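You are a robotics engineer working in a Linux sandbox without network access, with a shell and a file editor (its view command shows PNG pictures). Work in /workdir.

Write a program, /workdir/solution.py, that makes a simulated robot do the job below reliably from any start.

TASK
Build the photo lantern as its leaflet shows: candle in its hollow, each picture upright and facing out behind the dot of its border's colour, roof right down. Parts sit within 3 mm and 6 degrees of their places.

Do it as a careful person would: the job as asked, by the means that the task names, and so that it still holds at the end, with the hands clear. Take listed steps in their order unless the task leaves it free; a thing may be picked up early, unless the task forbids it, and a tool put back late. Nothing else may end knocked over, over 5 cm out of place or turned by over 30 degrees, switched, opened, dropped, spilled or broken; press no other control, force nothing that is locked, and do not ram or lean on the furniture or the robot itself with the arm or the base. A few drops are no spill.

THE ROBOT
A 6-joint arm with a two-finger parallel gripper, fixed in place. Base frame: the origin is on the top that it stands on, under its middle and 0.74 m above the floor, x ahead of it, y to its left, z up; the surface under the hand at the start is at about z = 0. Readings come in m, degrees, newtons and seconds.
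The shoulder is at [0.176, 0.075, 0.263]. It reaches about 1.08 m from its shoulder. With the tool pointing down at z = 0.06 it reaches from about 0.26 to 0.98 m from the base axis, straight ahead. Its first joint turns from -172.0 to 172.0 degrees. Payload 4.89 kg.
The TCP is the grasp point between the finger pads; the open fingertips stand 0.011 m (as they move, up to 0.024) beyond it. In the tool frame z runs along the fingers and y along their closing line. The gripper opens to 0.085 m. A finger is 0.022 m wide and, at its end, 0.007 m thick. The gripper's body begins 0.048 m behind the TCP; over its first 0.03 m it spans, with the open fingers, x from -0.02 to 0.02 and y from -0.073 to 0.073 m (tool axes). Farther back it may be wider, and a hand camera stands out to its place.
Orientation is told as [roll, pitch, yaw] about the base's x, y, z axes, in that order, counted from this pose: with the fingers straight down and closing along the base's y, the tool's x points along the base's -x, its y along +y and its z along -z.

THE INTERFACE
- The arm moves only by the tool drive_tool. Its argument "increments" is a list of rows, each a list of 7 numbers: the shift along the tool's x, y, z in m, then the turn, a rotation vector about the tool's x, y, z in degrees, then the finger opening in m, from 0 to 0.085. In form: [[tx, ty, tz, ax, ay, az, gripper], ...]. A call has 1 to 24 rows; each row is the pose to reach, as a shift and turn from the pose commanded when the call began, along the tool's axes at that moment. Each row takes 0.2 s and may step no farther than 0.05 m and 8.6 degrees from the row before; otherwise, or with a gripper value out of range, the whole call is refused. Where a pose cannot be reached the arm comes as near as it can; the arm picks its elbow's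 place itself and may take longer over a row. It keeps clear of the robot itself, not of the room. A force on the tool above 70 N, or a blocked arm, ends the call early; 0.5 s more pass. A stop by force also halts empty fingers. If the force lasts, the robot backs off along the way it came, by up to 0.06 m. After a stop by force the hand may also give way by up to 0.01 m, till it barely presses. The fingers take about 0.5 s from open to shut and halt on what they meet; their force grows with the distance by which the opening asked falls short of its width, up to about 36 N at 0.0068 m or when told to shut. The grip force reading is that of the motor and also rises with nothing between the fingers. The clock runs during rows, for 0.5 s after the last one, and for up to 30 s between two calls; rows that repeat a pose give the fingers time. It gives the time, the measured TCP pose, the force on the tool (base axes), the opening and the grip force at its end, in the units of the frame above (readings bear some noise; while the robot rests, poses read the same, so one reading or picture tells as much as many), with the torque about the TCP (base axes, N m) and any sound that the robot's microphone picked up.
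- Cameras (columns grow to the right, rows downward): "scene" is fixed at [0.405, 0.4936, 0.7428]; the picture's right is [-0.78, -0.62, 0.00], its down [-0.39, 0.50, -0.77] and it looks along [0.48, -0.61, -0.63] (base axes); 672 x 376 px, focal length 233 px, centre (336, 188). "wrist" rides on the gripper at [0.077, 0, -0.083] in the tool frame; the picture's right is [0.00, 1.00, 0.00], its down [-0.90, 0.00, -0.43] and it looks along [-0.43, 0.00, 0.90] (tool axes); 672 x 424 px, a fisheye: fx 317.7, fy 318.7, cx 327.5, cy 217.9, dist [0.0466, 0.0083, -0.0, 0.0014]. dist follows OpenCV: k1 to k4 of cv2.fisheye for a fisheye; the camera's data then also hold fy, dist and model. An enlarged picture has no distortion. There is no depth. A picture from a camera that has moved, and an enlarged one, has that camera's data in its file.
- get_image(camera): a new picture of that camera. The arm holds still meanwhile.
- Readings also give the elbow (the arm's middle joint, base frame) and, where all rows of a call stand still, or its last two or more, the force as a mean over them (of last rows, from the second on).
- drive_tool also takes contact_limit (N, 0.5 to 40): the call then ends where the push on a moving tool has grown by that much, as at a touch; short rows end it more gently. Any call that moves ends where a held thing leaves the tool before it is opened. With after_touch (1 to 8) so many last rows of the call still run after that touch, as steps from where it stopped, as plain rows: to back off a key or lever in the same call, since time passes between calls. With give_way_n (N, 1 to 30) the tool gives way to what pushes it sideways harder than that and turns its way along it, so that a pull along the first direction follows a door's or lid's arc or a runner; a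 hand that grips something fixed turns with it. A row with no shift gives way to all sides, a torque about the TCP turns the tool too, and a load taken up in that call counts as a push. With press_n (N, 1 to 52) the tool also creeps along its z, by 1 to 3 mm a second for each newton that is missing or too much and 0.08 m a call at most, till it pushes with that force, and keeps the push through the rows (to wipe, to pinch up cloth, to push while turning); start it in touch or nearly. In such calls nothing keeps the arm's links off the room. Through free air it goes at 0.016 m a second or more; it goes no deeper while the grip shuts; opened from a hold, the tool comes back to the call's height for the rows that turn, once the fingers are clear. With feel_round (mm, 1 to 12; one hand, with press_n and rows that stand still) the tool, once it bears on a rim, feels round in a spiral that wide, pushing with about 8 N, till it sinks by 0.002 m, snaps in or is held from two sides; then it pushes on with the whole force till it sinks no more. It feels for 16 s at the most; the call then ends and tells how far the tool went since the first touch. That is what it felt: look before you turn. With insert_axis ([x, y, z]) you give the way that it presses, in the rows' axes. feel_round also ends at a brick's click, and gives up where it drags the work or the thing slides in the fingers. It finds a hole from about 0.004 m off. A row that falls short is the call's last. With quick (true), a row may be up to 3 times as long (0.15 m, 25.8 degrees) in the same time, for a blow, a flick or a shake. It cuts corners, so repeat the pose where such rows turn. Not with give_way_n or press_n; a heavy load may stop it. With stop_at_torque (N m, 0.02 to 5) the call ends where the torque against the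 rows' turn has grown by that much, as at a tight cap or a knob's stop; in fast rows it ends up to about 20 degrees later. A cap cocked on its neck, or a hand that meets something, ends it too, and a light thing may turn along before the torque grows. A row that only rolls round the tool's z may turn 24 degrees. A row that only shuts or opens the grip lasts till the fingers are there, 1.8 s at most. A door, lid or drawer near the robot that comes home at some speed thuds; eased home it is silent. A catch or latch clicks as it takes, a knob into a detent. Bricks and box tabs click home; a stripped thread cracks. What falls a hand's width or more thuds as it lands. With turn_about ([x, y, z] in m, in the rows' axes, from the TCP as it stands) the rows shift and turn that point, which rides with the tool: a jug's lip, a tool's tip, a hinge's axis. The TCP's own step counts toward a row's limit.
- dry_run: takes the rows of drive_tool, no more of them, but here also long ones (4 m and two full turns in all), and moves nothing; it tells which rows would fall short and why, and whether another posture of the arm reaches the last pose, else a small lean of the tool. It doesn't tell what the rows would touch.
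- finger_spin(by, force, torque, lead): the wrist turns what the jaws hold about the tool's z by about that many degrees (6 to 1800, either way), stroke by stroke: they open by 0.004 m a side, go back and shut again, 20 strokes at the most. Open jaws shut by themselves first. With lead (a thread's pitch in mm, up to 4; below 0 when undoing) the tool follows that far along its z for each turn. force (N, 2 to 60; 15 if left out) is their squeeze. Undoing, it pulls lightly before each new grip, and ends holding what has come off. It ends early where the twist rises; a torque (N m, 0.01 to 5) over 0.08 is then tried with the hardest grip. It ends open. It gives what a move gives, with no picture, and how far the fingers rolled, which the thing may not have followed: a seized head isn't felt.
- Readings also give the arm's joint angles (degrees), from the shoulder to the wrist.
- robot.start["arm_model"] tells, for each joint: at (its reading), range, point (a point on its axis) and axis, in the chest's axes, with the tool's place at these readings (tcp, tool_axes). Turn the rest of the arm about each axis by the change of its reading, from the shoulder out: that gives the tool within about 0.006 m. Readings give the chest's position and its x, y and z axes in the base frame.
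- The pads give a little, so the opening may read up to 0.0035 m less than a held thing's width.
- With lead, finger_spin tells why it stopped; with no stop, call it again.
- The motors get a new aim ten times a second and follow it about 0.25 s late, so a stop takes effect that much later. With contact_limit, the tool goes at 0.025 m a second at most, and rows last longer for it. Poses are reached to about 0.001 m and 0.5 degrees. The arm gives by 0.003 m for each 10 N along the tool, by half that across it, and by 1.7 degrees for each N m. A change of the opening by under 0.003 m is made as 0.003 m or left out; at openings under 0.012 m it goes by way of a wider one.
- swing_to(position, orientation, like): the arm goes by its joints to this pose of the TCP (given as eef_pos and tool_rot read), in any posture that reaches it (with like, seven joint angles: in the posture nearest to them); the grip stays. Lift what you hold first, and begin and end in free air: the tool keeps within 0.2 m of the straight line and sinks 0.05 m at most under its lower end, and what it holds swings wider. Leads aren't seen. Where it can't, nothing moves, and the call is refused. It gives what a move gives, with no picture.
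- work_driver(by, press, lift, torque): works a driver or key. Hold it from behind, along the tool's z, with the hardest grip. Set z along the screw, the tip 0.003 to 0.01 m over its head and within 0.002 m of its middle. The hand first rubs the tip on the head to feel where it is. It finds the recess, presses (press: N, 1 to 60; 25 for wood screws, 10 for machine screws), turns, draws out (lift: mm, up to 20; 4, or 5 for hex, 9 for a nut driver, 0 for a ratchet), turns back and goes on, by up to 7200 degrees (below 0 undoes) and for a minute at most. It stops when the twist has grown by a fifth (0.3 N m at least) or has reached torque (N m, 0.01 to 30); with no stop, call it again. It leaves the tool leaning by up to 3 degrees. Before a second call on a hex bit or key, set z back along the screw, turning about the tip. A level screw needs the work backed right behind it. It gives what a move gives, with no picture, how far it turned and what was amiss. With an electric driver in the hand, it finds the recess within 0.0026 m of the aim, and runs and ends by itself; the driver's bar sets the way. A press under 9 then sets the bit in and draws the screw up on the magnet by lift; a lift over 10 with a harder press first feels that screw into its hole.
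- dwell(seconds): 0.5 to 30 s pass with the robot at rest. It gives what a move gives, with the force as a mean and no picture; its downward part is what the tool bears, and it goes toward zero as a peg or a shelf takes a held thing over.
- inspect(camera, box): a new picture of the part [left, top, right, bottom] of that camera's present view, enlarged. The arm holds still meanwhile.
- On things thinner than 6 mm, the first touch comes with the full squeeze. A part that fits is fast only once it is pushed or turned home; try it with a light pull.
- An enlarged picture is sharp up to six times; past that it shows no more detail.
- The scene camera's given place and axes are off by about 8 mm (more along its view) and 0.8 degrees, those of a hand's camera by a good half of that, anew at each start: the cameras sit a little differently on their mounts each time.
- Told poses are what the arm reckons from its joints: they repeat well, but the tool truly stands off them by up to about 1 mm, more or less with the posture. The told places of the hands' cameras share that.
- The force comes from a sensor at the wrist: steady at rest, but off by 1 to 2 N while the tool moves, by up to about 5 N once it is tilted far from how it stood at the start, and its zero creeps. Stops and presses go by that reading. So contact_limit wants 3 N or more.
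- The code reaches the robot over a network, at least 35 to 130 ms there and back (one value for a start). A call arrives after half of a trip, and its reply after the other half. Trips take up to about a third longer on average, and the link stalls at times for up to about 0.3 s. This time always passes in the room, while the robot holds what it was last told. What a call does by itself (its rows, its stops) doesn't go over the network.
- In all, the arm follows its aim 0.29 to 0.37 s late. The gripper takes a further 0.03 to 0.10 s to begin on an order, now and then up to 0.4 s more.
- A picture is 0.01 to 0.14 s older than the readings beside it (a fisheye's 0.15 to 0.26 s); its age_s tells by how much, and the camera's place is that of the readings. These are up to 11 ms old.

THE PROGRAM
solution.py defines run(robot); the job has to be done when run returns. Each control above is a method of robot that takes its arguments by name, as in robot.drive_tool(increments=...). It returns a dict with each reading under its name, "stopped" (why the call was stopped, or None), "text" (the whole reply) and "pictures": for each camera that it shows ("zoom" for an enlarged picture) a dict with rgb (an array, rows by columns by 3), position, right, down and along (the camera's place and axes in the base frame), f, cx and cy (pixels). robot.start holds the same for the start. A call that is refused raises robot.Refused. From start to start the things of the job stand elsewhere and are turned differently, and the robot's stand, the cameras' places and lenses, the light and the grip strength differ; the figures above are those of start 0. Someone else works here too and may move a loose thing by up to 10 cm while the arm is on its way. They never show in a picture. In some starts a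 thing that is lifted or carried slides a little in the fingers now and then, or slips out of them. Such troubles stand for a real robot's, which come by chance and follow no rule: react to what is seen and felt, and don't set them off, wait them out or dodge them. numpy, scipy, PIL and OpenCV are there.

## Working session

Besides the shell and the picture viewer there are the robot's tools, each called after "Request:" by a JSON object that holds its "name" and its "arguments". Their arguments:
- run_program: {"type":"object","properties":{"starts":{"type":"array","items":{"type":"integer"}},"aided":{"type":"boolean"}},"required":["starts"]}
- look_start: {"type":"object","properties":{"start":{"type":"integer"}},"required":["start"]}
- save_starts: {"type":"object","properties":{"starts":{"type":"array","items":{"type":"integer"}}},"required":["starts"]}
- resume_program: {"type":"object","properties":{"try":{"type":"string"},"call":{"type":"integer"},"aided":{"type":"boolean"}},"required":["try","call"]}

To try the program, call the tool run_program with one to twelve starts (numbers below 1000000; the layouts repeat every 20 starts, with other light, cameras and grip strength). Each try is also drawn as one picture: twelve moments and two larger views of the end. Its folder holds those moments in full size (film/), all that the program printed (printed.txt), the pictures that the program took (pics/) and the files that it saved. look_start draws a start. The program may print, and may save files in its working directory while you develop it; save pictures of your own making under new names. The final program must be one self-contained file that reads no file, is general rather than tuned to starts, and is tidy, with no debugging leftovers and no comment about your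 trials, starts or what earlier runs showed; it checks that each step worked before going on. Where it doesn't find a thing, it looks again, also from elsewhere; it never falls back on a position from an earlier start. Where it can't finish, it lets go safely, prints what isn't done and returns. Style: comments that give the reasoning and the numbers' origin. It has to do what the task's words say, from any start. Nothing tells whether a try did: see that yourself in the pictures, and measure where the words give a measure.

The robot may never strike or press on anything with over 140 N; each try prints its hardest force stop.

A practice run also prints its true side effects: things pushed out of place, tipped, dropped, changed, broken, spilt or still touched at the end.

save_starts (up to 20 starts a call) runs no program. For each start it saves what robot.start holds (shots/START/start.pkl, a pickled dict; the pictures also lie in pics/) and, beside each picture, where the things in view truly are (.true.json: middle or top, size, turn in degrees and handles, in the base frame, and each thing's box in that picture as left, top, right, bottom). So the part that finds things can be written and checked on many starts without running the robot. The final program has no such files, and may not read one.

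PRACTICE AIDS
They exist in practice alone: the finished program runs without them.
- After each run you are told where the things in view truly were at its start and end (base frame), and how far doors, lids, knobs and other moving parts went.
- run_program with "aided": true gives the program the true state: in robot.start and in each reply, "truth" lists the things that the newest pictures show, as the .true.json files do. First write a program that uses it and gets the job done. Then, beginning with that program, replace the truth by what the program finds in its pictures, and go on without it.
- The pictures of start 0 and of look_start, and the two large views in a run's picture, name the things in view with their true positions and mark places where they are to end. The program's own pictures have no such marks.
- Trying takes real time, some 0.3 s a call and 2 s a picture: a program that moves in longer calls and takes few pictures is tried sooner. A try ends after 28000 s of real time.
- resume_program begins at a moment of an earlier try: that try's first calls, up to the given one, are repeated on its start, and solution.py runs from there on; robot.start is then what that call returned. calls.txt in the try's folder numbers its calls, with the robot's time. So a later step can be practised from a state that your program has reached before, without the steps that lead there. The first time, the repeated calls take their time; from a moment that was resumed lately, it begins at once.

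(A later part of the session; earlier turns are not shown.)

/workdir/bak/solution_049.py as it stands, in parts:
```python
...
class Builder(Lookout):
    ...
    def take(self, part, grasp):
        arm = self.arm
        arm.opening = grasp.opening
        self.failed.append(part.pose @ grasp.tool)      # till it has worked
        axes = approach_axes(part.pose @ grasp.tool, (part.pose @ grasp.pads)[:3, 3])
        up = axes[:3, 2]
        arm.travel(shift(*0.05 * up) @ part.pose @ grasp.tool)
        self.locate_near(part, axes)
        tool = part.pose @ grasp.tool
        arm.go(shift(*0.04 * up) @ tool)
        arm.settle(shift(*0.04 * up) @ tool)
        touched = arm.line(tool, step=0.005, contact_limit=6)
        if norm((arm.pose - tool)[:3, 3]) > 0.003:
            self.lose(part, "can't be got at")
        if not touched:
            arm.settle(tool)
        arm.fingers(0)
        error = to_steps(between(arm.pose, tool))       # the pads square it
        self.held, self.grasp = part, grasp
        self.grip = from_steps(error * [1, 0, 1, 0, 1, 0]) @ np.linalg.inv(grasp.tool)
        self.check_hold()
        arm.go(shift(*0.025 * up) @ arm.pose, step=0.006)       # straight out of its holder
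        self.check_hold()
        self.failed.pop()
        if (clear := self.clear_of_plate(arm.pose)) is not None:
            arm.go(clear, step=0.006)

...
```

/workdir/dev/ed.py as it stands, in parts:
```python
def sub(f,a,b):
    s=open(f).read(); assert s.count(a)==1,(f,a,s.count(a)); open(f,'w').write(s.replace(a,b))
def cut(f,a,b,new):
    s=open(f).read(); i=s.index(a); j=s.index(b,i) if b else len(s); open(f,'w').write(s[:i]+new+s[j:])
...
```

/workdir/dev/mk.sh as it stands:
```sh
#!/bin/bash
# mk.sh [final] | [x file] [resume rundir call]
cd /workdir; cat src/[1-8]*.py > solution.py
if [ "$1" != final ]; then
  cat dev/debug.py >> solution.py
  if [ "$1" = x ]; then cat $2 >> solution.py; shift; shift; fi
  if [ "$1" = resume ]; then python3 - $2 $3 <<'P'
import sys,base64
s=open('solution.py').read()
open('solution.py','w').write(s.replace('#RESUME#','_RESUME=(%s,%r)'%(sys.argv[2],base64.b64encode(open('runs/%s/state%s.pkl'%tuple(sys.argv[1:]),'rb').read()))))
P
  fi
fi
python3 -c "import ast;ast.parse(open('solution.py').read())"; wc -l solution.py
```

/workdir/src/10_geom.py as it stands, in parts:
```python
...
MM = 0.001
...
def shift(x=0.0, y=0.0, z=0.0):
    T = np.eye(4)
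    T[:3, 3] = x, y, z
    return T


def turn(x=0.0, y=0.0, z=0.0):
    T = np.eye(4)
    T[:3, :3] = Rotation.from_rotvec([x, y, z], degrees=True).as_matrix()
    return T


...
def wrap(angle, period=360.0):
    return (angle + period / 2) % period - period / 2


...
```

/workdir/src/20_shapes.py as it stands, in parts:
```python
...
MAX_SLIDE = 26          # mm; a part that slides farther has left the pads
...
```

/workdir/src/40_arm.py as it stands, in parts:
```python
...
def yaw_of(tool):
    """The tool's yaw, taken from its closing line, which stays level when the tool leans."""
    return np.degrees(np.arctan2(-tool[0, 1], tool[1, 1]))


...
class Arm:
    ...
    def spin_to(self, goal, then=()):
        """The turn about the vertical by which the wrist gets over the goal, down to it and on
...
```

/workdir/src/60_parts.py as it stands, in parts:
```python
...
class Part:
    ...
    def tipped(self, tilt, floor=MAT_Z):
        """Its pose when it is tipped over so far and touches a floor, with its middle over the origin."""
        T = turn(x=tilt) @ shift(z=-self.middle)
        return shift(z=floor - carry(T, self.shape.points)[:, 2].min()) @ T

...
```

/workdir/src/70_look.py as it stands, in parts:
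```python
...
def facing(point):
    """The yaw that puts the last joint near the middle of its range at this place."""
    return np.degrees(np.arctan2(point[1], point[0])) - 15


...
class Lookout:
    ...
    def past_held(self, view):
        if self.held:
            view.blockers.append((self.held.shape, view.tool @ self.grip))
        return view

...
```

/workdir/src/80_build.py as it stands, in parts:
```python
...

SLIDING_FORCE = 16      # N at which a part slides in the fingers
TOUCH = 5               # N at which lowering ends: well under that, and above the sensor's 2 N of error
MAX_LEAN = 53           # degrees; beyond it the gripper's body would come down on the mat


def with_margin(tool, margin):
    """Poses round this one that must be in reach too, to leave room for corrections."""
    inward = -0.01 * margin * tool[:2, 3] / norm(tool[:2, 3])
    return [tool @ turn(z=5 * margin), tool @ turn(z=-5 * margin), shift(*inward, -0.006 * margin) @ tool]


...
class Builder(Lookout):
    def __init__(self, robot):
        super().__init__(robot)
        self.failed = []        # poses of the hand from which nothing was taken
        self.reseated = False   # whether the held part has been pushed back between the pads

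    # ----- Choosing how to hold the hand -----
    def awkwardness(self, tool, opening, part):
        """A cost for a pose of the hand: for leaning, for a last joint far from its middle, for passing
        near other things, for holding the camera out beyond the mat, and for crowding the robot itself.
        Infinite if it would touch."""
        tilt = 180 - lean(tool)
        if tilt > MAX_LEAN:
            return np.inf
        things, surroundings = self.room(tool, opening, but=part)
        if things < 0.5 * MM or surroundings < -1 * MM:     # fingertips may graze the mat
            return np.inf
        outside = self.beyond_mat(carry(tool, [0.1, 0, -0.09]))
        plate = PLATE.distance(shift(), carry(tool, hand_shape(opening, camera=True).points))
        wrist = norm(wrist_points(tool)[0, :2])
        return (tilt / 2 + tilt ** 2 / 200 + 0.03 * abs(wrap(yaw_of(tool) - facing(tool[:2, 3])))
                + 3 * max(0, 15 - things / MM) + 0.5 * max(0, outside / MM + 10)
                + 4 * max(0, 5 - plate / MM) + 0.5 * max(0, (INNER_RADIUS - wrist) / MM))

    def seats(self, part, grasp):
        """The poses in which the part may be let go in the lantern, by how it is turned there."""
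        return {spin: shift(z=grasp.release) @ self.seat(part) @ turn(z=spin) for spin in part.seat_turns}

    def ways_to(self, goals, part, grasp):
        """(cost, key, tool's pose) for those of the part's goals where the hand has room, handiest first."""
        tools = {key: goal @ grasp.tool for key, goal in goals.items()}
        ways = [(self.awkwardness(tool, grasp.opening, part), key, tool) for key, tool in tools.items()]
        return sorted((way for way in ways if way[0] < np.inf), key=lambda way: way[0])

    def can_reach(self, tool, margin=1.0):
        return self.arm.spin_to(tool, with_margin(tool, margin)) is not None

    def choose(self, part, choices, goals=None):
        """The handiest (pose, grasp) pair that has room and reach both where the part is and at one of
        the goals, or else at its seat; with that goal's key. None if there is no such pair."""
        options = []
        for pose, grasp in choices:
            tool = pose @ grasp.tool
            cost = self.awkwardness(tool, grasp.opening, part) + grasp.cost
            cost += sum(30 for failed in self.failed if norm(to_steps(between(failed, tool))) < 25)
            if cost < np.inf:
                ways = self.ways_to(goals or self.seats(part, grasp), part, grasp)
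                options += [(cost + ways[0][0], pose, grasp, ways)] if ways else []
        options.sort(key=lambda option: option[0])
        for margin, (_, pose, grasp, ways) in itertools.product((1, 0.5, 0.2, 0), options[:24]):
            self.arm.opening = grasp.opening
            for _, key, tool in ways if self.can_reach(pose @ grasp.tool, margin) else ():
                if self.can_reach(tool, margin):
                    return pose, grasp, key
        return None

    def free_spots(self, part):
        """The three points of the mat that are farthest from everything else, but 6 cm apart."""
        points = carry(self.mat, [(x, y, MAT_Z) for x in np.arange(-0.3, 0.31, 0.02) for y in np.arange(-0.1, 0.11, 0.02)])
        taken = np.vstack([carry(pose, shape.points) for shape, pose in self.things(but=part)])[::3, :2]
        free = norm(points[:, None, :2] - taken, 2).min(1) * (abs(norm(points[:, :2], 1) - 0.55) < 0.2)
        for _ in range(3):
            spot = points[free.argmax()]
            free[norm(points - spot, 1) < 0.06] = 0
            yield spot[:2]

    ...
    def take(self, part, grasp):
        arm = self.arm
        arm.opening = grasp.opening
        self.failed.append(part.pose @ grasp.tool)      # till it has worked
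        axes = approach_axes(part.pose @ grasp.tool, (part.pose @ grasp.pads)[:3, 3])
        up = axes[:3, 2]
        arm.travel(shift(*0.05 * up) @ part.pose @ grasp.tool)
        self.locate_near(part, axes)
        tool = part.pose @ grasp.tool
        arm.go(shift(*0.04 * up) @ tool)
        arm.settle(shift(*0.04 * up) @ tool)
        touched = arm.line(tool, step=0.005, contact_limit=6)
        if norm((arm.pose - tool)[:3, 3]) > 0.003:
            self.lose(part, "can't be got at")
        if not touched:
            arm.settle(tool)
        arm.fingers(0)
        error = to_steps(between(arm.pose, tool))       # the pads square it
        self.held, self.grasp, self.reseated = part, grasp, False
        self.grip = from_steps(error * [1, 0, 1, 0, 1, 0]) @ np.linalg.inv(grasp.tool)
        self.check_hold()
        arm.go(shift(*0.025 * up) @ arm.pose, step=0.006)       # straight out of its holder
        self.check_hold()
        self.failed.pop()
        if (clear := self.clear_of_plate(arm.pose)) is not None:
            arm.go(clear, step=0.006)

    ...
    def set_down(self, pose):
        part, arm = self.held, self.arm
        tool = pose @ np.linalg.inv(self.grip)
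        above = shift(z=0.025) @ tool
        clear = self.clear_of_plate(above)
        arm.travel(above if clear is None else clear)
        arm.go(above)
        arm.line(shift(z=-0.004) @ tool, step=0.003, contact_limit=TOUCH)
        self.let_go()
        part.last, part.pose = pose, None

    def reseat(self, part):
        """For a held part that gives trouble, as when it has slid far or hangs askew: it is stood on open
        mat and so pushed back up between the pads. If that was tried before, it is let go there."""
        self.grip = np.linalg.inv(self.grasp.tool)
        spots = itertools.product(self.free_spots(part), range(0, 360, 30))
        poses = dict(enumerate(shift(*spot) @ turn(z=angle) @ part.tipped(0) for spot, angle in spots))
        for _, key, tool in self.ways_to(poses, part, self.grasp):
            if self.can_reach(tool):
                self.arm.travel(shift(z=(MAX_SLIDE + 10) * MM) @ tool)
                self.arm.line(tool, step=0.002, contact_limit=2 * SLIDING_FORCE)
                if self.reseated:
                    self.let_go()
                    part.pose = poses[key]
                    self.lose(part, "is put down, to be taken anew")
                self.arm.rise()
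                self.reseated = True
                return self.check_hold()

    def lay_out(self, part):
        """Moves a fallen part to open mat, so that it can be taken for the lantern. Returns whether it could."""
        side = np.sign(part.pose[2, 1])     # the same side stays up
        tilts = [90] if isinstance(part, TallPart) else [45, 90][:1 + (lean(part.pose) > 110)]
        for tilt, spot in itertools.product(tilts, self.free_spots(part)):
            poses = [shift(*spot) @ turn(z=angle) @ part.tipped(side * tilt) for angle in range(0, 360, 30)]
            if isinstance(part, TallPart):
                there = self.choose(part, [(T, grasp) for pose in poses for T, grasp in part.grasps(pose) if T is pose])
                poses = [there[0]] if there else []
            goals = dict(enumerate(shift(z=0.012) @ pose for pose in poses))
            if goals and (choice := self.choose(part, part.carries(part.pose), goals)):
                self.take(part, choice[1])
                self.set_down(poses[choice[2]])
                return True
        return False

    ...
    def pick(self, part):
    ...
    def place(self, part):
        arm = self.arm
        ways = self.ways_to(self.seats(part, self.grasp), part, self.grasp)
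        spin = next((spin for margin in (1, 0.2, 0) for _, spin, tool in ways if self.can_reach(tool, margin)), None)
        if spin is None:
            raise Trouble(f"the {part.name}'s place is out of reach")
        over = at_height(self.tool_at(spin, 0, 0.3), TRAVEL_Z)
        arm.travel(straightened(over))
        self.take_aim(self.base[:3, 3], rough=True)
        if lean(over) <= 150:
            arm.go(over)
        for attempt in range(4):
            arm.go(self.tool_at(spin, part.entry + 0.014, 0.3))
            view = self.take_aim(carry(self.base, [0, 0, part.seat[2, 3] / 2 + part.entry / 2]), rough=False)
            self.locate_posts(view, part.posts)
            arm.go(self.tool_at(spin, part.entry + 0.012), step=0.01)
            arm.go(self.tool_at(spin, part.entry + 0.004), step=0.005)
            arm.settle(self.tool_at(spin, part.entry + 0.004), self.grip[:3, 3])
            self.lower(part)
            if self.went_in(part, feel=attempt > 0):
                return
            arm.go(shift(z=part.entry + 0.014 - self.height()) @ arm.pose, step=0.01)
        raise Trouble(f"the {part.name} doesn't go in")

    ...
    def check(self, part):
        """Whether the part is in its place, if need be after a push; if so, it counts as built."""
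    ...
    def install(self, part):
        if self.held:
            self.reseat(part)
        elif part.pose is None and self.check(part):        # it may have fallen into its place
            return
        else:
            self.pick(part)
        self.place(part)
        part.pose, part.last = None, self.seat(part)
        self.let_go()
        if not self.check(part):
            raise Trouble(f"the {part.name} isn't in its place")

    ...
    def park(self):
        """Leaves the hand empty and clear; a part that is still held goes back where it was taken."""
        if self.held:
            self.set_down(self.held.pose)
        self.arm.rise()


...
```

```bash
cd /workdir; cat dev/ed.py; cat dev/debug.py; cat dev/lg.sh dev/sum.sh dev/st.sh dev/drop.sh dev/xdrop.py
```

```text
def sub(f,a,b):
    s=open(f).read(); assert s.count(a)==1,(f,a,s.count(a)); open(f,'w').write(s.replace(a,b))
def cut(f,a,b,new):
    s=open(f).read(); i=s.index(a); j=s.index(b,i) if b else len(s); open(f,'w').write(s[:i]+new+s[j:])
G,S,V,PA,A,C,P,L,B=['/workdir/src/%s.py'%n for n in '10_geom 20_shapes 30_view 35_paint 40_arm 50_camera 60_parts 70_look 80_build'.split()]

# ======== development hooks ========
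import pickle,sys,traceback,base64
np.set_printoptions(suppress=True,linewidth=200,precision=2)
_log=open('log.txt','w'); _st=dict(n=0,b=None,clock=0,depth=0,calls=0,truth=None,last={})
def LOG(*a): print('%6.1f'%_st['clock'],*a,file=_log); _log.flush()
_names={id(v):k for k,v in list(globals().items()) if isinstance(v,Shape)}
_ims={}
def _draw(view,shape,pose,others):
    if not hasattr(view,'tag'): view.tag='x'
    im=_ims.setdefault(view.tag,view.rgb[...,::-1].astype(np.uint8).copy())
    for u in view.outline(shape,pose,others)[1]: cv2.circle(im,tuple(np.int32(u*16)),14,(255,0,255),-1,cv2.LINE_AA,4)
    cv2.imwrite('v%s.jpg'%view.tag,im,[cv2.IMWRITE_JPEG_QUALITY,85])
_TN={'candle':'candle','post':'post','blue':'lake','orange':'sunset','green':'daisy','red':'poppy','roof':'roof'}
def _truth_held():
    b=_st['b']; T=_st['truth']
    if not(T and b and b.held and b.grip is not None): return
    c=[t for t in T if _TN[b.held.name.split()[0]] in t['name']]
    if not c: return
    t=min(c,key=lambda t:norm(np.array(t['centre'])-b.arm.pose[:3,3])); h={'candle':.0175,'post':.05,'roof':.0335}.get(b.held.name.split()[0],.049)
    P=b.arm.pose@b.grip; d=(np.array(t['centre'])-carry(P,[0,0,h]))@b.arm.pose[:3,:3]*1000
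    LOG('       TRUTH held %s: centre in tool'%b.held.name,(np.array(t['centre'])-b.arm.pose[:3,3])@b.arm.pose[:3,:3]*1000,'minus belief',d,'tilt',t['tilt'],'(belief %.1f)'%lean(P),'dyaw %.1f'%wrap(t['yaw']-heading(P),90))
def _H(p): return {'candle':.0175,'post':.05,'roof':.0335}.get(p.name.split()[0],.049)
def _truth_part(p):
    c=[t for t in _st['truth'] or () if _TN[p.name.split()[0]] in t['name']]
    if p.pose is not None and c:
        m=carry(p.pose,[0,0,_H(p)]); t=min(c,key=lambda t:norm(t['centre']-m)); LOG('       true minus belief',(t['centre']-m)*1000,'yaw',t['yaw'],'tilt',t['tilt'])
    else: LOG('       true',[(t['centre'],t['tilt']) for t in c])
_seen={}
def _note(T):
    for t in T:
        if 'post' not in t['name']: _seen[t['name']]=t
    P=[t for t in T if 'grooved post' in t['name']]
    if len(P)==4: _seen['posts']=P
def _verdict():
    if 'posts' not in _seen: return
    b=_seen['plaster lantern base']; M=np.linalg.inv(shift(*b['centre'][:2])@turn(z=b['yaw'])); out=[]
    def one(n,t,want,dyaw,period):
        e=(carry(M,t['centre'])-want)*1000; a=wrap(t['yaw']-b['yaw']-dyaw,period) if period else 0
        out.append((norm(e),abs(a),t['tilt'],n))
    one('candle',_seen['battery candle'],[0,0,.0467],0,0); one('roof',_seen['lantern roof'],[0,0,.1687],0,90)
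    for t in _seen['posts']: one('post',t,[*np.sign(carry(M,t['centre'])[:2])*.04,.085],0,90)
    for n,a in ('lake',180),('sunset',-90),('daisy',90),('poppy',0): one(n,_seen[n+' pane'],carry(turn(z=a),[0,-.04,.084]),a,360)
    bad=[o for o in out if o[0]>3 or o[1]>5 or o[2]>5]
    print('VERDICT','BAD %s'%[(o[3],round(float(o[0]),1),o[1],o[2]) for o in bad] if bad else 'ok','worst %.1f mm %.0f deg'%(max(o[0] for o in out),max(max(o[1:3]) for o in out)))
class _Proxy:
    def __init__(s,r): s._r=r; s.start=r.start; s.Refused=r.Refused
    def __getattr__(s,n):
        f=getattr(s._r,n)
        def g(**k):
            r=f(**k); _st['calls']+=1
            if 'clock' in r: _st['clock']=r['clock']
            if r.get('truth') and r.get('pictures'):
                _st['truth']=r['truth']; _note(r['truth'])
                for t in r['truth']:
                    if 'post' in t['name'] or 'pane' in t['name']: continue
                    o=_st['last'].get(t['name']); _st['last'][t['name']]=t; b=_st['b']
                    if o and norm(np.subtract(o['centre'],t['centre']))>.003 and not(b and b.held and _TN[b.held.name.split()[0]] in t['name']): LOG('       TRUTH moved',t['name'],o['centre'],o['yaw'],'->',t['centre'],t['yaw'],t['tilt'])
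            return r
        return g
_wv=Cameras.wrist_view
def wv(self,p):
    v=_wv(self,p); _st['n']+=1; v.tag='%03d'%_st['n']; _ims.clear(); b=_st['b']
    cv2.imwrite('v%s.jpg'%v.tag,p['rgb'][...,::-1],[cv2.IMWRITE_JPEG_QUALITY,85])
    pickle.dump(dict(jpg=cv2.imencode('.jpg',p['rgb'],[cv2.IMWRITE_JPEG_QUALITY,97,cv2.IMWRITE_JPEG_SAMPLING_FACTOR,cv2.IMWRITE_JPEG_SAMPLING_FACTOR_444])[1],tool=v.tool,focal=v.focal,centre=v.centre,dist=v.dist,width=self.arm.width,mount=self.mount,truth=_st['truth'],guess=_st.get('guess'),state=b and _state(b),by=[sys._getframe(k).f_code.co_name for k in range(1,5)]),open('v%s.pkl'%v.tag,'wb')); _truth_held(); return v
Cameras.wrist_view=wv
def _wrapfit(f,name):
    def g(view,shape,guess,*a,**k):
        _st['depth']+=1
        try: pose,share=f(view,shape,guess,*a,**k)
        finally: _st['depth']-=1
        if not _st['depth'] and sys._getframe(1).f_code.co_name!='<genexpr>':
            g0=guess[0] if name=='match' else guess; a2=a[1:] if name=='match' else a
            oth=a2[1] if len(a2)>1 else (); ax=a2[2] if len(a2)>2 and a2[2] is not None else g0
            d=to_steps(between(ax,pose@np.linalg.inv(g0)@ax))
            LOG('   ',name,getattr(view,'tag',''),sys._getframe(1).f_code.co_name,_names.get(id(shape)),d,'share %.2f'%share,'n',len(view.outline(shape,pose,oth)[0])); _draw(view,shape,pose,oth)
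        return pose,share
    return g
fit=_wrapfit(fit,'fit'); match=_wrapfit(match,'match')
_drive=Arm.drive
def drive(self,poses,**o):
    r=_drive(self,poses,**o); l=self.reading
    extra=[x for x in l['text'].split('\n') if 'sound' in x or 'heard' in x or 'went' in x]
    if r or o or extra: LOG('      drive',sys._getframe(2).f_code.co_name,o,'left',to_steps(between(self.pose,poses[-1])),'F',l['force'],'w',l['grip_width'],(r or '')[:110].replace('the force on the tool changed by as much as was asked','touch').split('; the com')[0],extra)
    return r
Arm.drive=drive
_expect=Arm.expect
def expect(self,goal,stopped):
    try: _expect(self,goal,stopped)
    except Trouble:
        if not stopped: LOG('      short of',to_steps(goal),'by',to_steps(between(self.pose,goal)),self.reading['text'][:700].replace('\n',' | '))
        raise
Arm.expect=expect
_SIMPLE=(np.ndarray,int,float,str,bool,type(None),np.floating)
def _state(b):
    keep=lambda o:{k:v for k,v in o.__dict__.items() if isinstance(v,_SIMPLE)}
    return dict(grasp=b.grasp and tuple(b.grasp),builder=keep(b),cameras=keep(b.cameras),arm=keep(b.arm),parts=[keep(p) for p in b.parts],held=b.parts.index(b.held) if b.held else None,lens={k:(v if k!='rgb' else np.zeros(v.shape[:2]+(0,),np.uint8)) for k,v in b.cameras.lens.items()})
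def _wrapm(name):
    f=getattr(Builder,name,None)
    if f is None: return
    def g(self,*a,**k):
        _st['b']=self; LOG(name,*[x.name for x in a if isinstance(x,Part)],'(call %d)'%_st['calls'] if name in('install','regroup') else '')
        if name in('install','regroup'): pickle.dump(dict(_state(self),regroup=name=='regroup'),open('state%d.pkl'%_st['calls'],'wb'))
        if name=='examine': _st['guess']=a[1]
        if name=='lower': LOG('    aim error',to_steps(between(self.seat(a[0]),self.arm.pose@self.grip)))
        try: r=f(self,*a,**k)
        except Trouble as e: LOG('  !! TROUBLE in',name,e,'at',to_steps(self.arm.pose)[:3]); raise
        if name=='lower': LOG('    height %.1f'%(self.height()*1000),to_steps(between(self.seat(a[0]),self.arm.pose@self.grip)))
        if name in('examine','seek'): LOG('    ->',r,None if a[0].pose is None else ('centre',carry(a[0].pose,[0,0,_H(a[0])])*1000,'lean %.1f'%lean(a[0].pose),'z',a[0].pose[:3,2],'y',a[0].pose[:3,1])); _truth_part(a[0])
        if name=='choose': LOG('    ->',r and (to_steps(r[1].tool),'rel',r[1].release,'cost',r[1].cost,'hand lean %.0f'%(180-lean(r[0]@r[1].tool))))
        if name=='take': LOG('    grip',to_steps(self.grip)[:3],'w',self.arm.width,'lean %.1f'%(180-lean(self.arm.pose)),'j7',self.arm.reading['joint angles'][-1],'load %.1f'%getattr(self,'load',0))
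        if name=='calibrate': LOG('    mount',to_steps(between(self.cameras.told_mount,self.cameras.mount)),'base',to_steps(self.base))
        if name=='find_parts': LOG('    base',to_steps(self.base),[(p.name,None if p.pose is None else to_steps(p.pose).round().astype(int).tolist()) for p in self.parts if p.built is None])
        return r
    setattr(Builder,name,g)
for _n in 'find_base calibrate find_parts install pick take choose seek examine lay_out drag reseat set_down place lower let_go check regroup park press_home'.split(): _wrapm(_n)
_RESUME=None
#RESUME#
_run=run
def run(robot):
    robot=_Proxy(robot)
    if _RESUME:
        S=pickle.loads(base64.b64decode(_RESUME[1])); _st['calls']=_RESUME[0]; robot.start=dict(robot._r.dwell(seconds=0.5),pictures=dict(wrist=S['lens'])); _st['calls']+=1
        def prepare(b):
            b.__dict__.update(S['builder']); b.cameras.__dict__.update(S['cameras']); b.arm.__dict__.update(S['arm'])
            for p,d in zip(b.parts,S['parts']): p.__dict__.update(d)
            b.grasp=S['grasp'] and Grasp(*S['grasp']); b.held=None if S['held'] is None else b.parts[S['held']]; _st['b']=b
            if S.get('regroup'): b.regroup()
        Builder.prepare=prepare
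    globals().get("experiment",_run)(robot); _st["b"].missing() or "only" in globals().get("_DROP",()) or _verdict()
#!/bin/bash
# lg.sh RUN : the recovery story of a run
grep -v "TRUTH held\|locate_base\|locate_posts\|look_at_held\|measure\|confirms\|find_base\|TROUBLE in \(pick\|install\)\| pick \|let_go\|calibrate\|TRUTH [a-ln-z]" /workdir/runs/$1/log.txt | sed 's/array//g; s/  */ /g' | cut -c1-170
#!/bin/bash
for d in /workdir/runs/$1_*; do echo "== $(basename $d): $(tail -1 $d/printed.txt)"; grep -h "TROUBLE in install\|TROUBLE in park\|left the tool\|press_home\|feel_round" $d/log.txt | cut -c1-150; grep -h "TRUTH moved" $d/log.txt | grep -v "0.047\] \|0.169\] " | cut -c1-150; echo "   lowers $(grep -c ' lower [a-z]* *[a-z0-9]* *$' $d/log.txt) lowshares: $(grep -h 'share 0\.[0-5]' $d/log.txt | grep -v 'measure' | awk '{print $4"/"$5"/"$(NF-2)}' | tr '\n' ' ' | cut -c1-300)"; done
#!/bin/bash
# st.sh RUN... : short story of drops and recoveries
for r in "$@"; do for d in /workdir/runs/$r*; do echo "=== $(basename $d): $(tail -1 $d/printed.txt)"
grep "DROPPED\|TROUBLE in \(install\|park\|regroup\)\|true minus\|  true \|-> False\|-> True\|lay_out \|drag \|press_home\|short of\|left the tool \|feel_round\|hand lean [1-9][0-9]\|TRUTH moved.*base" $d/log.txt | grep -v "TROUBLE.*left the tool\|TROUBLE in lay" | sed 's/array//g; s/  */ /g; s/-> (.*hand lean/-> hand lean/; s/, .z., .*//; s/!! TROUBLE in install/!!/; s/drive .* stopped in row/REAL SLIP row/' | awk '{k=$0; sub(/^ *[0-9.]+ /,"",k)} k!=p{print} {p=k}' | cut -c1-130; done; done
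#!/bin/bash
# drop.sh "['post','blue']" [resume RUN CALL]
cd /workdir; sed "s/DROPLIST/$1/" dev/xdrop.py > /tmp/xd.py; shift; dev/mk.sh x /tmp/xd.py "$@"

# ---- practice only: let go of parts in mid-carry, to have fallen parts to recover
_DROP=DROPLIST
_rng=np.random.default_rng(); _dr=dict(left=None,done={})
_take=Builder.take
def take(self,part,grasp):
    _dr['left']=None; _take(self,part,grasp)
    n=_dr['done'].get(part.name,0)
    if n<_DROP.get(part.name.replace(' pane',''),0) and sys._getframe(1).f_code.co_name=='pick': _dr['left']=int(_rng.integers(*_DROP.get('rows',(3,18))))
Builder.take=take
_drive2=Arm.drive
def drive2(self,poses,**o):
    b=_st['b']
    if _dr['left'] is not None and b.held and not o:
        if _dr['left']>=len(poses): _dr['left']-=len(poses)
        else:
            k=_dr['left']; _dr['left']=None; _dr['done'][b.held.name]=_dr['done'].get(b.held.name,0)+1
            if k>14: _drive2(self,poses[:k-14]); poses=poses[k-14:]; k=14
            poses=(list(poses)+[poses[-1]]*4)[:k+4]
            if poses[-1][2,3]<poses[k][2,3]-.01: poses=poses[:k+1]+[poses[k]]*3
            pass; rows=self.rows(poses)
            for r in rows[k:]: r[6]=min(.085,b.grasp.width+.02)
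            self.reading=self.robot.drive_tool(increments=rows); self.opening=0; _drive2(self,[self.pose]*3)
            LOG('  ## DROPPED',b.held.name,'at',to_steps(poses[k])[:3]); return 'the held thing left the tool'
    return _drive2(self,poses,**o)
Arm.drive=drive2

def experiment(robot):
    b=Builder(robot); Builder.prepare(b); same=[]
    if 'only' in _DROP:
        b.missing=lambda:[p for p in b.parts if p.built is None and p.name.replace(' pane','') in _DROP['only']]
    for k in range(60):
        try:
            if k: b.regroup()
            [b.install_next() for _ in range(12)]; print('ALL DONE'); break
        except (Trouble,robot.Refused,ValueError) as e:
            print(e); same=(same if 'left the tool' not in str(e) else [])+[str(e)]
            if same.count(str(e))>=3: print('GAVE UP'); break
```

```bash
cd /workdir; cat > /tmp/e.py <<'E'
import sys; sys.path.insert(0,'dev')
from ed import *
sub(B,'''SLIDING_FORCE = 16      # N at which a part slides in the fingers
TOUCH = 5               # N at which lowering ends: well under that, and above the sensor's 2 N of error
MAX_LEAN = 53           # degrees; beyond it the gripper's body would come down on the mat
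''','''TOUCH = 5               # N that end a descent: above the sensor's 2 N of error, well under the 16 N that a grip holds
EASY_LEAN, MAX_LEAN = 53, 61        # degrees; at the second the gripper's body is just 6 mm over the mat
''')
sub(B,'''        self.reseated = False   # whether the held part has been pushed back between the pads
''','''        self.leeways = {}       # the dry runs' answers, kept for the length of one try
        self.second_try = False         # whether the held part has given trouble already
''')
sub(B,'''        return (tilt / 2 + tilt ** 2 / 200 + 0.03 * abs(wrap(yaw_of(tool) - facing(tool[:2, 3])))
''','''        return (tilt / 2 + tilt ** 2 / 200 + 10 * max(0, tilt - EASY_LEAN)
                + 0.03 * abs(wrap(yaw_of(tool) - facing(tool[:2, 3])))
''')
cut(B,'    def can_reach(','    def choose(','''    def leeway(self, tool):
        """The widest margin that is in reach round a pose, from 0 to 1; -1 if the pose itself isn't."""
        def reaches(margin):
            return self.arm.spin_to(tool, with_margin(tool, margin)) is not None

        key = tuple(tool.round(4).ravel())
        if key not in self.leeways:
            self.leeways[key] = 1 if reaches(1) else next(filter(reaches, (0.5, 0.2)), 0) if reaches(0) else -1
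        return self.leeways[key]

    def roomiest(self, ways):
        """The leeway and key of the first of the ways that have the most leeway."""
        best = -1, None
        for _, key, tool in ways:
            if best[0] < 1 and self.leeway(tool) > best[0]:
                best = self.leeway(tool), key
        return best

''')
cut(B,'        options.sort(key=lambda option: option[0])','    def free_spots(','''        best, choice, asked = -1, None, len(self.leeways)
        for _, pose, grasp, ways in sorted(options, key=lambda option: option[0]):
            self.arm.opening = grasp.opening
            there, key = self.roomiest(ways)
            if there > best and (both := min(there, self.leeway(pose @ grasp.tool))) > best:
                best, choice = both, (pose, grasp, key)
            if best == 1 or len(self.leeways) > asked + 60:     # each new pose takes up to eight dry runs
                break
        return choice

''')
sub(B,"self.held, self.grasp, self.reseated = part, grasp, False","self.held, self.grasp = part, grasp")
sub(B,"above = shift(z=0.025) @ tool\n        clear","above = shift(z=(MAX_SLIDE + 10) * MM) @ tool\n        clear")
cut(B,'    def reseat(','    def lay_out(','''    def put_aside(self, part):
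        """Puts the held part down on open mat, or else where it was taken. A tall one is leant over
        first, so that it topples the way that is meant."""
        self.grip = np.linalg.inv(self.grasp.tool)
        tilts = (40, -40) if isinstance(part, TallPart) else (0,)
        poses = [shift(*spot) @ turn(z=angle) @ part.tipped(tilt)
                 for spot, angle, tilt in itertools.product(self.free_spots(part), range(0, 360, 30), tilts)]
        _, key = self.roomiest(self.ways_to(dict(enumerate(poses)), part, self.grasp))
        self.set_down(part.pose if key is None else poses[key])

''')
sub(B,'''        ways = self.ways_to(self.seats(part, self.grasp), part, self.grasp)
        spin = next((spin for margin in (1, 0.2, 0) for _, spin, tool in ways if self.can_reach(tool, margin)), None)
''','''        _, spin = self.roomiest(self.ways_to(self.seats(part, self.grasp), part, self.grasp))
''')
cut(B,'''        if self.held:
            self.reseat(part)''','''        self.place(part)
        part.pose, part.last''','''        self.leeways.clear()
        if self.held and self.second_try:       # it may hang askew, so it is taken anew
            self.put_aside(part)
        self.second_try = self.held is not None
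        if not self.held:
            if part.pose is None and self.check(part):      # it may have fallen into its place
                return
            self.pick(part)
''')
sub(B,'''        """Leaves the hand empty and clear; a part that is still held goes back where it was taken."""
        if self.held:
            self.set_down(self.held.pose)
''','''        """Leaves the hand empty and clear."""
        if self.held:
            self.put_aside(self.held)
''')
sub('dev/debug.py','drag reseat set_down','drag put_aside set_down')
E
python3 /tmp/e.py; grep -n "can_reach" src/*.py; dev/mk.sh resume 050_start159 410; ls runs | tail -8; ls runs/050_start159 | grep state
```

```text
1977 solution.py
053_start2
053_start3
053_start4
053_start5
053_start6
053_start7
053_start8
053_start9
state125.pkl
state162.pkl
state200.pkl
state233.pkl
state271.pkl
state275.pkl
state358.pkl
state410.pkl
state415.pkl
state419.pkl
state423.pkl
state427.pkl
state431.pkl
state435.pkl
state439.pkl
state442.pkl
state447.pkl
state453.pkl
state457.pkl
state463.pkl
state467.pkl
state47.pkl
state89.pkl
```

Request:
{"name": "resume_program", "arguments": {"try": "050_start159", "call": 410, "aided": true}}

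```text
start 159: the program ran to its end; ended at 985 s after 725 calls; force stops 0; side effects: none; picture: runs/054_start159/film.png
truly, at the start (base frame, m): plaster lantern base middle [0.494, -0.056, 0.022], turned 160.0 degrees; battery candle middle [0.497, 0.109, 0.027], turned -135.0 degrees; grooved post middle [0.714, 0.177, 0.073], turned -135.0 degrees; grooved post middle [0.675, 0.139, 0.073], turned -135.0 degrees; grooved post middle [0.637, 0.101, 0.073], turned -135.0 degrees; grooved post middle [0.599, 0.063, 0.073], turned -135.0 degrees; lake pane middle [0.287, -0.303, 0.058], turned -135.0 degrees; sunset pane middle [0.372, -0.218, 0.058], turned -135.0 degrees; daisy pane middle [0.291, -0.137, 0.058], turned -135.0 degrees; poppy pane middle [0.206, -0.222, 0.058], turned -135.0 degrees; lantern roof middle [0.549, 0.191, 0.043], turned 134.0 degrees
truly, at the end (base frame, m): plaster lantern base middle [0.494, -0.056, 0.022], turned 160.0 degrees; grooved post middle [0.443, -0.08, 0.085], turned 160.0 degrees; grooved post middle [0.545, -0.032, 0.085], turned 160.0 degrees; grooved post middle [0.47, -0.005, 0.085], turned -110.0 degrees; daisy pane middle [0.457, -0.043, 0.084], turned -110.0 degrees; poppy pane middle [0.508, -0.018, 0.084], turned 160.0 degrees; lantern roof middle [0.494, -0.056, 0.169], turned 70.0 degrees; photo lantern project board middle [0.444, -0.028, 0.013], turned -135.0 degrees; photo lantern leaflet middle [0.667, -0.213, 0.133], turned -135.0 degrees
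the green pane can't be made out in the fingers
the arm didn't get there (stopped in row 4: the held thing left the tool; the commanded pose is now the measured one)
the red pane isn't in the fingers
the arm didn't get there (stopped in row 7: the held thing left the tool; the commanded pose is now the measured one)
the red pane isn't in the fingers
The lantern is built.
VERDICT ok worst 1.0 mm 1 deg
```

```bash
cd /workdir; dev/lg.sh 054_start159 | head -120
```

```text
 0.0 regroup (call 411)
 464.8 install green pane (call 416)
 464.8 place green pane 
 469.0 !! TROUBLE in place the green pane can't be made out in the fingers at [467.7 -46.8 300. ]
 469.0 regroup (call 420)
 473.1 install green pane (call 424)
 473.1 put_aside green pane 
 473.1 set_down 
 482.7 drive set_down {'contact_limit': 5} left [ -4.68 -20.48 24.1 -0.16 -0.09 0.21] F [-0.9, -0.2, -0.4] w 0.0024 stopped in row 5: touch []
 486.0 check green pane 
 503.1 seek green pane 
 516.9 examine green pane 
 534.2 fit 011 fit_all PANE [-0.73 0.44 0.39 -0.4 0.02 -0.15] share 0.88 n 117
 534.2 fit 012 fit_all PANE [-1.09 1.25 0.41 -0.22 0.34 -0.71] share 0.77 n 136
 534.2 fit 013 fit_all PANE [-0.55 1.97 -0.84 -1.23 -0.16 -0.5 ] share 0.82 n 136
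 534.2 fit 014 fit_all PANE [-0.33 1.44 0.59 -0.57 0.02 -0.27] share 0.85 n 130
 534.2 fit 011 fit_all PANE [-0.73 0.46 0.39 0.66 0.02 -0.15] share 0.88 n 117
 534.2 fit 012 fit_all PANE [-1.09 1.27 0.41 0.85 0.33 -0.7 ] share 0.77 n 136
 534.2 fit 013 fit_all PANE [-0.53 1.9 -0.82 -0.24 -0.2 -0.47] share 0.84 n 136
 534.2 fit 014 fit_all PANE [-0.34 1.5 0.59 0.41 0.01 -0.34] share 0.85 n 130
 534.2 fit 011 fit_all PANE [-0.73 0.44 0.39 -0.4 0.02 -0.15] share 0.88 n 117
 534.2 fit 012 fit_all PANE [-1.09 1.25 0.41 -0.22 0.34 -0.71] share 0.77 n 136
 534.2 fit 013 fit_all PANE [-0.55 1.97 -0.84 -1.23 -0.16 -0.5 ] share 0.82 n 136
 534.2 fit 014 fit_all PANE [-0.33 1.44 0.59 -0.57 0.02 -0.27] share 0.85 n 130
 534.2 fit 011 fit_all PANE [-0.73 0.45 0.4 0.68 0.03 0.89] share 0.88 n 117
 534.2 fit 012 fit_all PANE [-1.08 1.24 0.41 0.87 0.33 0.35] share 0.77 n 136
 534.2 fit 013 fit_all PANE [-0.55 1.96 -0.84 -0.19 -0.16 0.56] share 0.82 n 136
 534.2 fit 014 fit_all PANE [-0.33 1.57 0.59 0.36 0.01 0.56] share 0.87 n 130
 534.2 fit 011 fit_all PANE [-0.74 0.43 0.38 -0.41 0.02 -1.17] share 0.88 n 117
 534.2 fit 012 fit_all PANE [-1.04 1.17 0.38 -0.2 0.35 -1.76] share 0.78 n 136
 534.2 fit 013 fit_all PANE [-0.54 1.93 -0.83 -1.25 -0.17 -1.56] share 0.82 n 136
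 534.2 fit 014 fit_all PANE [-0.34 1.36 0.59 -0.52 0.01 -1.12] share 0.85 n 130
 534.2 fit 011 fit_all PANE [-0.39 0.22 0.37 0.13 0.02 -0.13] share 0.88 n 117
 534.2 fit 012 fit_all PANE [-0.74 1. 0.39 0.33 0.34 -0.69] share 0.78 n 136
 534.2 fit 013 fit_all PANE [-0.21 1.75 -0.85 -0.7 -0.16 -0.49] share 0.82 n 136
 534.2 fit 014 fit_all PANE [ 0.01 1.26 0.57 -0.1 0.01 -0.31] share 0.85 n 130
 534.2 fit 011 fit_all PANE [-0.39 0.22 0.37 0.13 0.02 -0.13] share 0.88 n 117
 534.2 fit 012 fit_all PANE [-0.74 1. 0.39 0.33 0.34 -0.69] share 0.78 n 136
 534.2 fit 013 fit_all PANE [-0.21 1.75 -0.85 -0.7 -0.16 -0.49] share 0.82 n 136
 534.2 fit 014 fit_all PANE [ 0.01 1.26 0.57 -0.1 0.01 -0.31] share 0.85 n 130
 534.2 fit 011 fit_all PANE [-0.39 0.22 0.37 0.14 0.02 0.63] share 0.88 n 117
 534.2 fit 012 fit_all PANE [-0.77 1.06 0.41 0.31 0.34 0.11] share 0.77 n 136
 534.2 fit 013 fit_all PANE [-0.22 1.76 -0.85 -0.68 -0.15 0.31] share 0.82 n 136
 534.2 fit 014 fit_all PANE [ 0.01 1.32 0.58 -0.13 0.01 0.36] share 0.87 n 130
 534.2 fit 011 fit_all PANE [-0.39 0.22 0.37 0.13 0.02 -0.91] share 0.88 n 117
 534.2 fit 012 fit_all PANE [-0.77 1.05 0.41 0.31 0.34 -1.51] share 0.78 n 136
 534.2 fit 013 fit_all PANE [-0.17 1.65 -0.82 -0.78 -0.2 -1.26] share 0.84 n 136
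 534.2 fit 014 fit_all PANE [ 0. 1.19 0.57 -0.05 0.01 -0.95] share 0.85 n 130
 534.2 fit 011 fit_all PANE [-0.39 0.24 0.38 0.94 0.02 -0.13] share 0.88 n 117
 534.2 fit 012 fit_all PANE [-0.79 1.1 0.42 1.11 0.33 -0.71] share 0.77 n 136
 534.2 fit 013 fit_all PANE [-0.19 1.73 -0.84 0.06 -0.18 -0.46] share 0.82 n 136
 534.2 fit 014 fit_all PANE [-0. 1.31 0.57 0.65 0. -0.35] share 0.85 n 130
 534.2 fit 011 fit_all PANE [-0.39 0.22 0.37 0.13 0.02 -0.18] share 0.88 n 117
 534.2 fit 012 fit_all PANE [-0.76 1.05 0.4 0.3 0.34 -0.74] share 0.78 n 136
 534.2 fit 013 fit_all PANE [-0.2 1.74 -0.85 -0.7 -0.16 -0.54] share 0.82 n 136
 534.2 fit 014 fit_all PANE [ 0.01 1.25 0.57 -0.09 0.01 -0.35] share 0.85 n 130
 534.2 fit 011 fit_all PANE [-0.39 0.22 0.37 0.13 0.02 -0.18] share 0.88 n 117
 534.2 fit 012 fit_all PANE [-0.76 1.05 0.4 0.3 0.34 -0.74] share 0.78 n 136
 534.2 fit 013 fit_all PANE [-0.2 1.74 -0.85 -0.7 -0.16 -0.54] share 0.82 n 136
 534.2 fit 014 fit_all PANE [ 0.01 1.25 0.57 -0.09 0.01 -0.35] share 0.85 n 130
 542.1 match 015 right_way_up PANE [-0.04 0.46 -0.03 -0.14 -0.02 0.05] share 0.71 n 94
 542.1 -> True ('centre', ([ 405.77, -219.95, 23.05]), 'lean 83.2', 'z', ([-0.94, -0.31, 0.12]), 'y', ([ 0.18, -0.18, 0.97]))
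 542.1 true minus belief [ 0.23 -0.05 0.95] yaw 107.0 tilt 83
 542.1 -> None ('centre', ([ 405.77, -219.95, 23.05]), 'lean 83.2', 'z', ([-0.94, -0.31, 0.12]), 'y', ([ 0.18, -0.18, 0.97]))
 542.1 true minus belief [ 0.23 -0.05 0.95] yaw 107.0 tilt 83
 542.1 choose green pane 
 542.1 -> (([ 0. , 15.09, 73.6 , 110.4 , 110.4 , -29.58]), 'rel', 0.067, 'cost', 10.399999999999999, 'hand lean 54')
 542.1 take green pane 
 561.5 match 016 locate_near PANE [-0.34 0.21 0.32 0.02 0.26 0.06] share 0.84 n 116
 565.5 drive take {'contact_limit': 6} left [-0.63 -0.37 -0.69 0.01 0.23 0.43] F [-0.4, 0.1, -1.1] w 0.0828 []
 572.5 grip [24.31 0. 70.97] w 0.072 lean 54.4 j7 69.8 load 0.0
 572.5 place green pane 
 592.2 lower green pane 
 592.2 aim error [ 0.21 0.29 115.17 -0.11 -0.28 -0.01]
 595.4 drive lower {'contact_limit': 5} left [-0.08 -0.09 -0.69 -0. -0. -0. ] F [-0.1, 1.5, -0.3] w 0.072 []
 597.4 drive lower {'contact_limit': 5} left [ 0.04 0.19 -0.06 -0. -0. -0. ] F [-0.4, 1.3, -0.3] w 0.072 []
 597.4 height 67.0 [ 0.12 -0.06 66.97 -0.11 -0.28 -0.01]
 600.7 check green pane 
 605.3 install red pane (call 561)
 605.3 choose red pane 
 605.3 -> (([ 0., 0., 98., 0., 168., 0.]), 'rel', 0, 'cost', 0, 'hand lean 12')
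 613.2 match 022 locate_standing PANE [ 0.47 -1.21 -0.36 -1.92 -0.02 -0.17] share 0.83 n 102
 613.2 fit 022 locate_standing PANE [ 0.02 -0.17 -0.14 -0.17 0. 0.06] share 0.79 n 102
 613.2 choose red pane 
 613.2 -> (([ 0., 0., 98., 0., 168., 0.]), 'rel', 0, 'cost', 0, 'hand lean 12')
 613.2 take red pane 
 618.5 match 023 locate_near PANE [ 0.95 -0.2 0.07 -0.02 -0.06 0.13] share 0.59 n 102
 626.0 drive take {'contact_limit': 6} left [ 0.46 0.07 -0.26 -0.03 0.1 0.16] F [-0.1, 0.3, 0.3] w 0.0276 []
 629.6 grip [20.44 0. 95.88] w 0.0024 lean 11.9 j7 -143.0 load 0.0
 629.6 place red pane 
 631.1 drive go {} left [-10.24 -2.17 -52.06 -0.1 -0.2 0.01] F [0.3, 0.7, 0.6] w 0.0 stopped in row 4: the held thing left the tool []
 631.1 regroup (call 614)
 637.5 install red pane (call 620)
 637.5 check red pane 
 650.7 seek red pane 
 665.2 examine red pane 
 684.7 fit 032 fit_all PANE [-0.39 0.49 -0.66 -1.42 1.02 0.57] share 0.83 n 100
 684.7 fit 033 fit_all PANE [ 0.35 1.22 -0.03 -0.85 0.92 0.13] share 0.97 n 86
 684.7 fit 034 fit_all PANE [-0.22 0.54 0.33 -1.22 0.91 0.32] share 0.85 n 135
 684.7 fit 035 fit_all PANE [-0.48 0.44 -0.61 -1.11 1.04 0.72] share 0.92 n 132
 684.7 fit 032 fit_all PANE [-0.39 0.48 -0.67 -0.47 -0.09 0.57] share 0.83 n 100
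 684.7 fit 033 fit_all PANE [ 0.35 1.24 -0.06 -0.17 -0.14 0.18] share 0.97 n 86
 684.7 fit 034 fit_all PANE [-0.21 0.55 0.33 -0.15 -0.16 0.32] share 0.85 n 135
 684.7 fit 035 fit_all PANE [-0.48 0.48 -0.61 -0.06 -0.04 0.69] share 0.92 n 132
 684.7 fit 032 fit_all PANE [-0.38 0.44 -0.66 -0.49 -0.1 -0.45] share 0.83 n 100
 684.7 fit 033 fit_all PANE [ 0.36 1.33 -0.08 -0.22 -0.15 -0.7 ] share 0.97 n 86
 684.7 fit 034 fit_all PANE [-0.21 0.58 0.35 -0.17 -0.18 -0.73] share 0.85 n 135
 684.7 fit 035 fit_all PANE [-0.47 0.41 -0.62 -0.04 -0.05 -0.29] share 0.92 n 132
 684.7 fit 032 fit_all PANE [-0.41 0.55 -0.67 -0.48 -0.08 1.59] share 0.83 n 100
 684.7 fit 033 fit_all PANE [ 0.35 1.18 -0.05 -0.14 -0.13 1.08] share 0.95 n 86
 684.7 fit 034 fit_all PANE [-0.21 0.55 0.33 -0.15 -0.14 1.37] share 0.85 n 135
 684.7 fit 035 fit_all PANE [-0.49 0.56 -0.6 -0.08 -0.03 1.67] share 0.92 n 132
 684.7 fit 032 fit_all PANE [-0.4 0.5 -0.65 -1.34 -0.05 0.57] share 0.83 n 100
 684.7 fit 033 fit_all PANE [ 0.36 1.27 -0.04 -0.9 -0.15 0.2 ] share 0.95 n 86
 684.7 fit 034 fit_all PANE [-0.22 0.53 0.32 -1.22 -0.16 0.32] share 0.85 n 135
 684.7 fit 035 fit_all PANE [-0.48 0.44 -0.61 -1.1 -0.05 0.72] share 0.92 n 132
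 684.7 fit 032 fit_all PANE [-0.26 0.51 -0.45 -0.49 0.01 0.22] share 0.83 n 100
 684.7 fit 033 fit_all PANE [ 0.47 1.31 0.18 -0.19 -0.03 -0.12] share 0.97 n 86
 684.7 fit 034 fit_all PANE [-0.11 0.59 0.56 -0.15 -0.06 -0.03] share 0.85 n 135
 684.7 fit 035 fit_all PANE [-0.36 0.51 -0.4 -0.06 0.06 0.36] share 0.92 n 132
```

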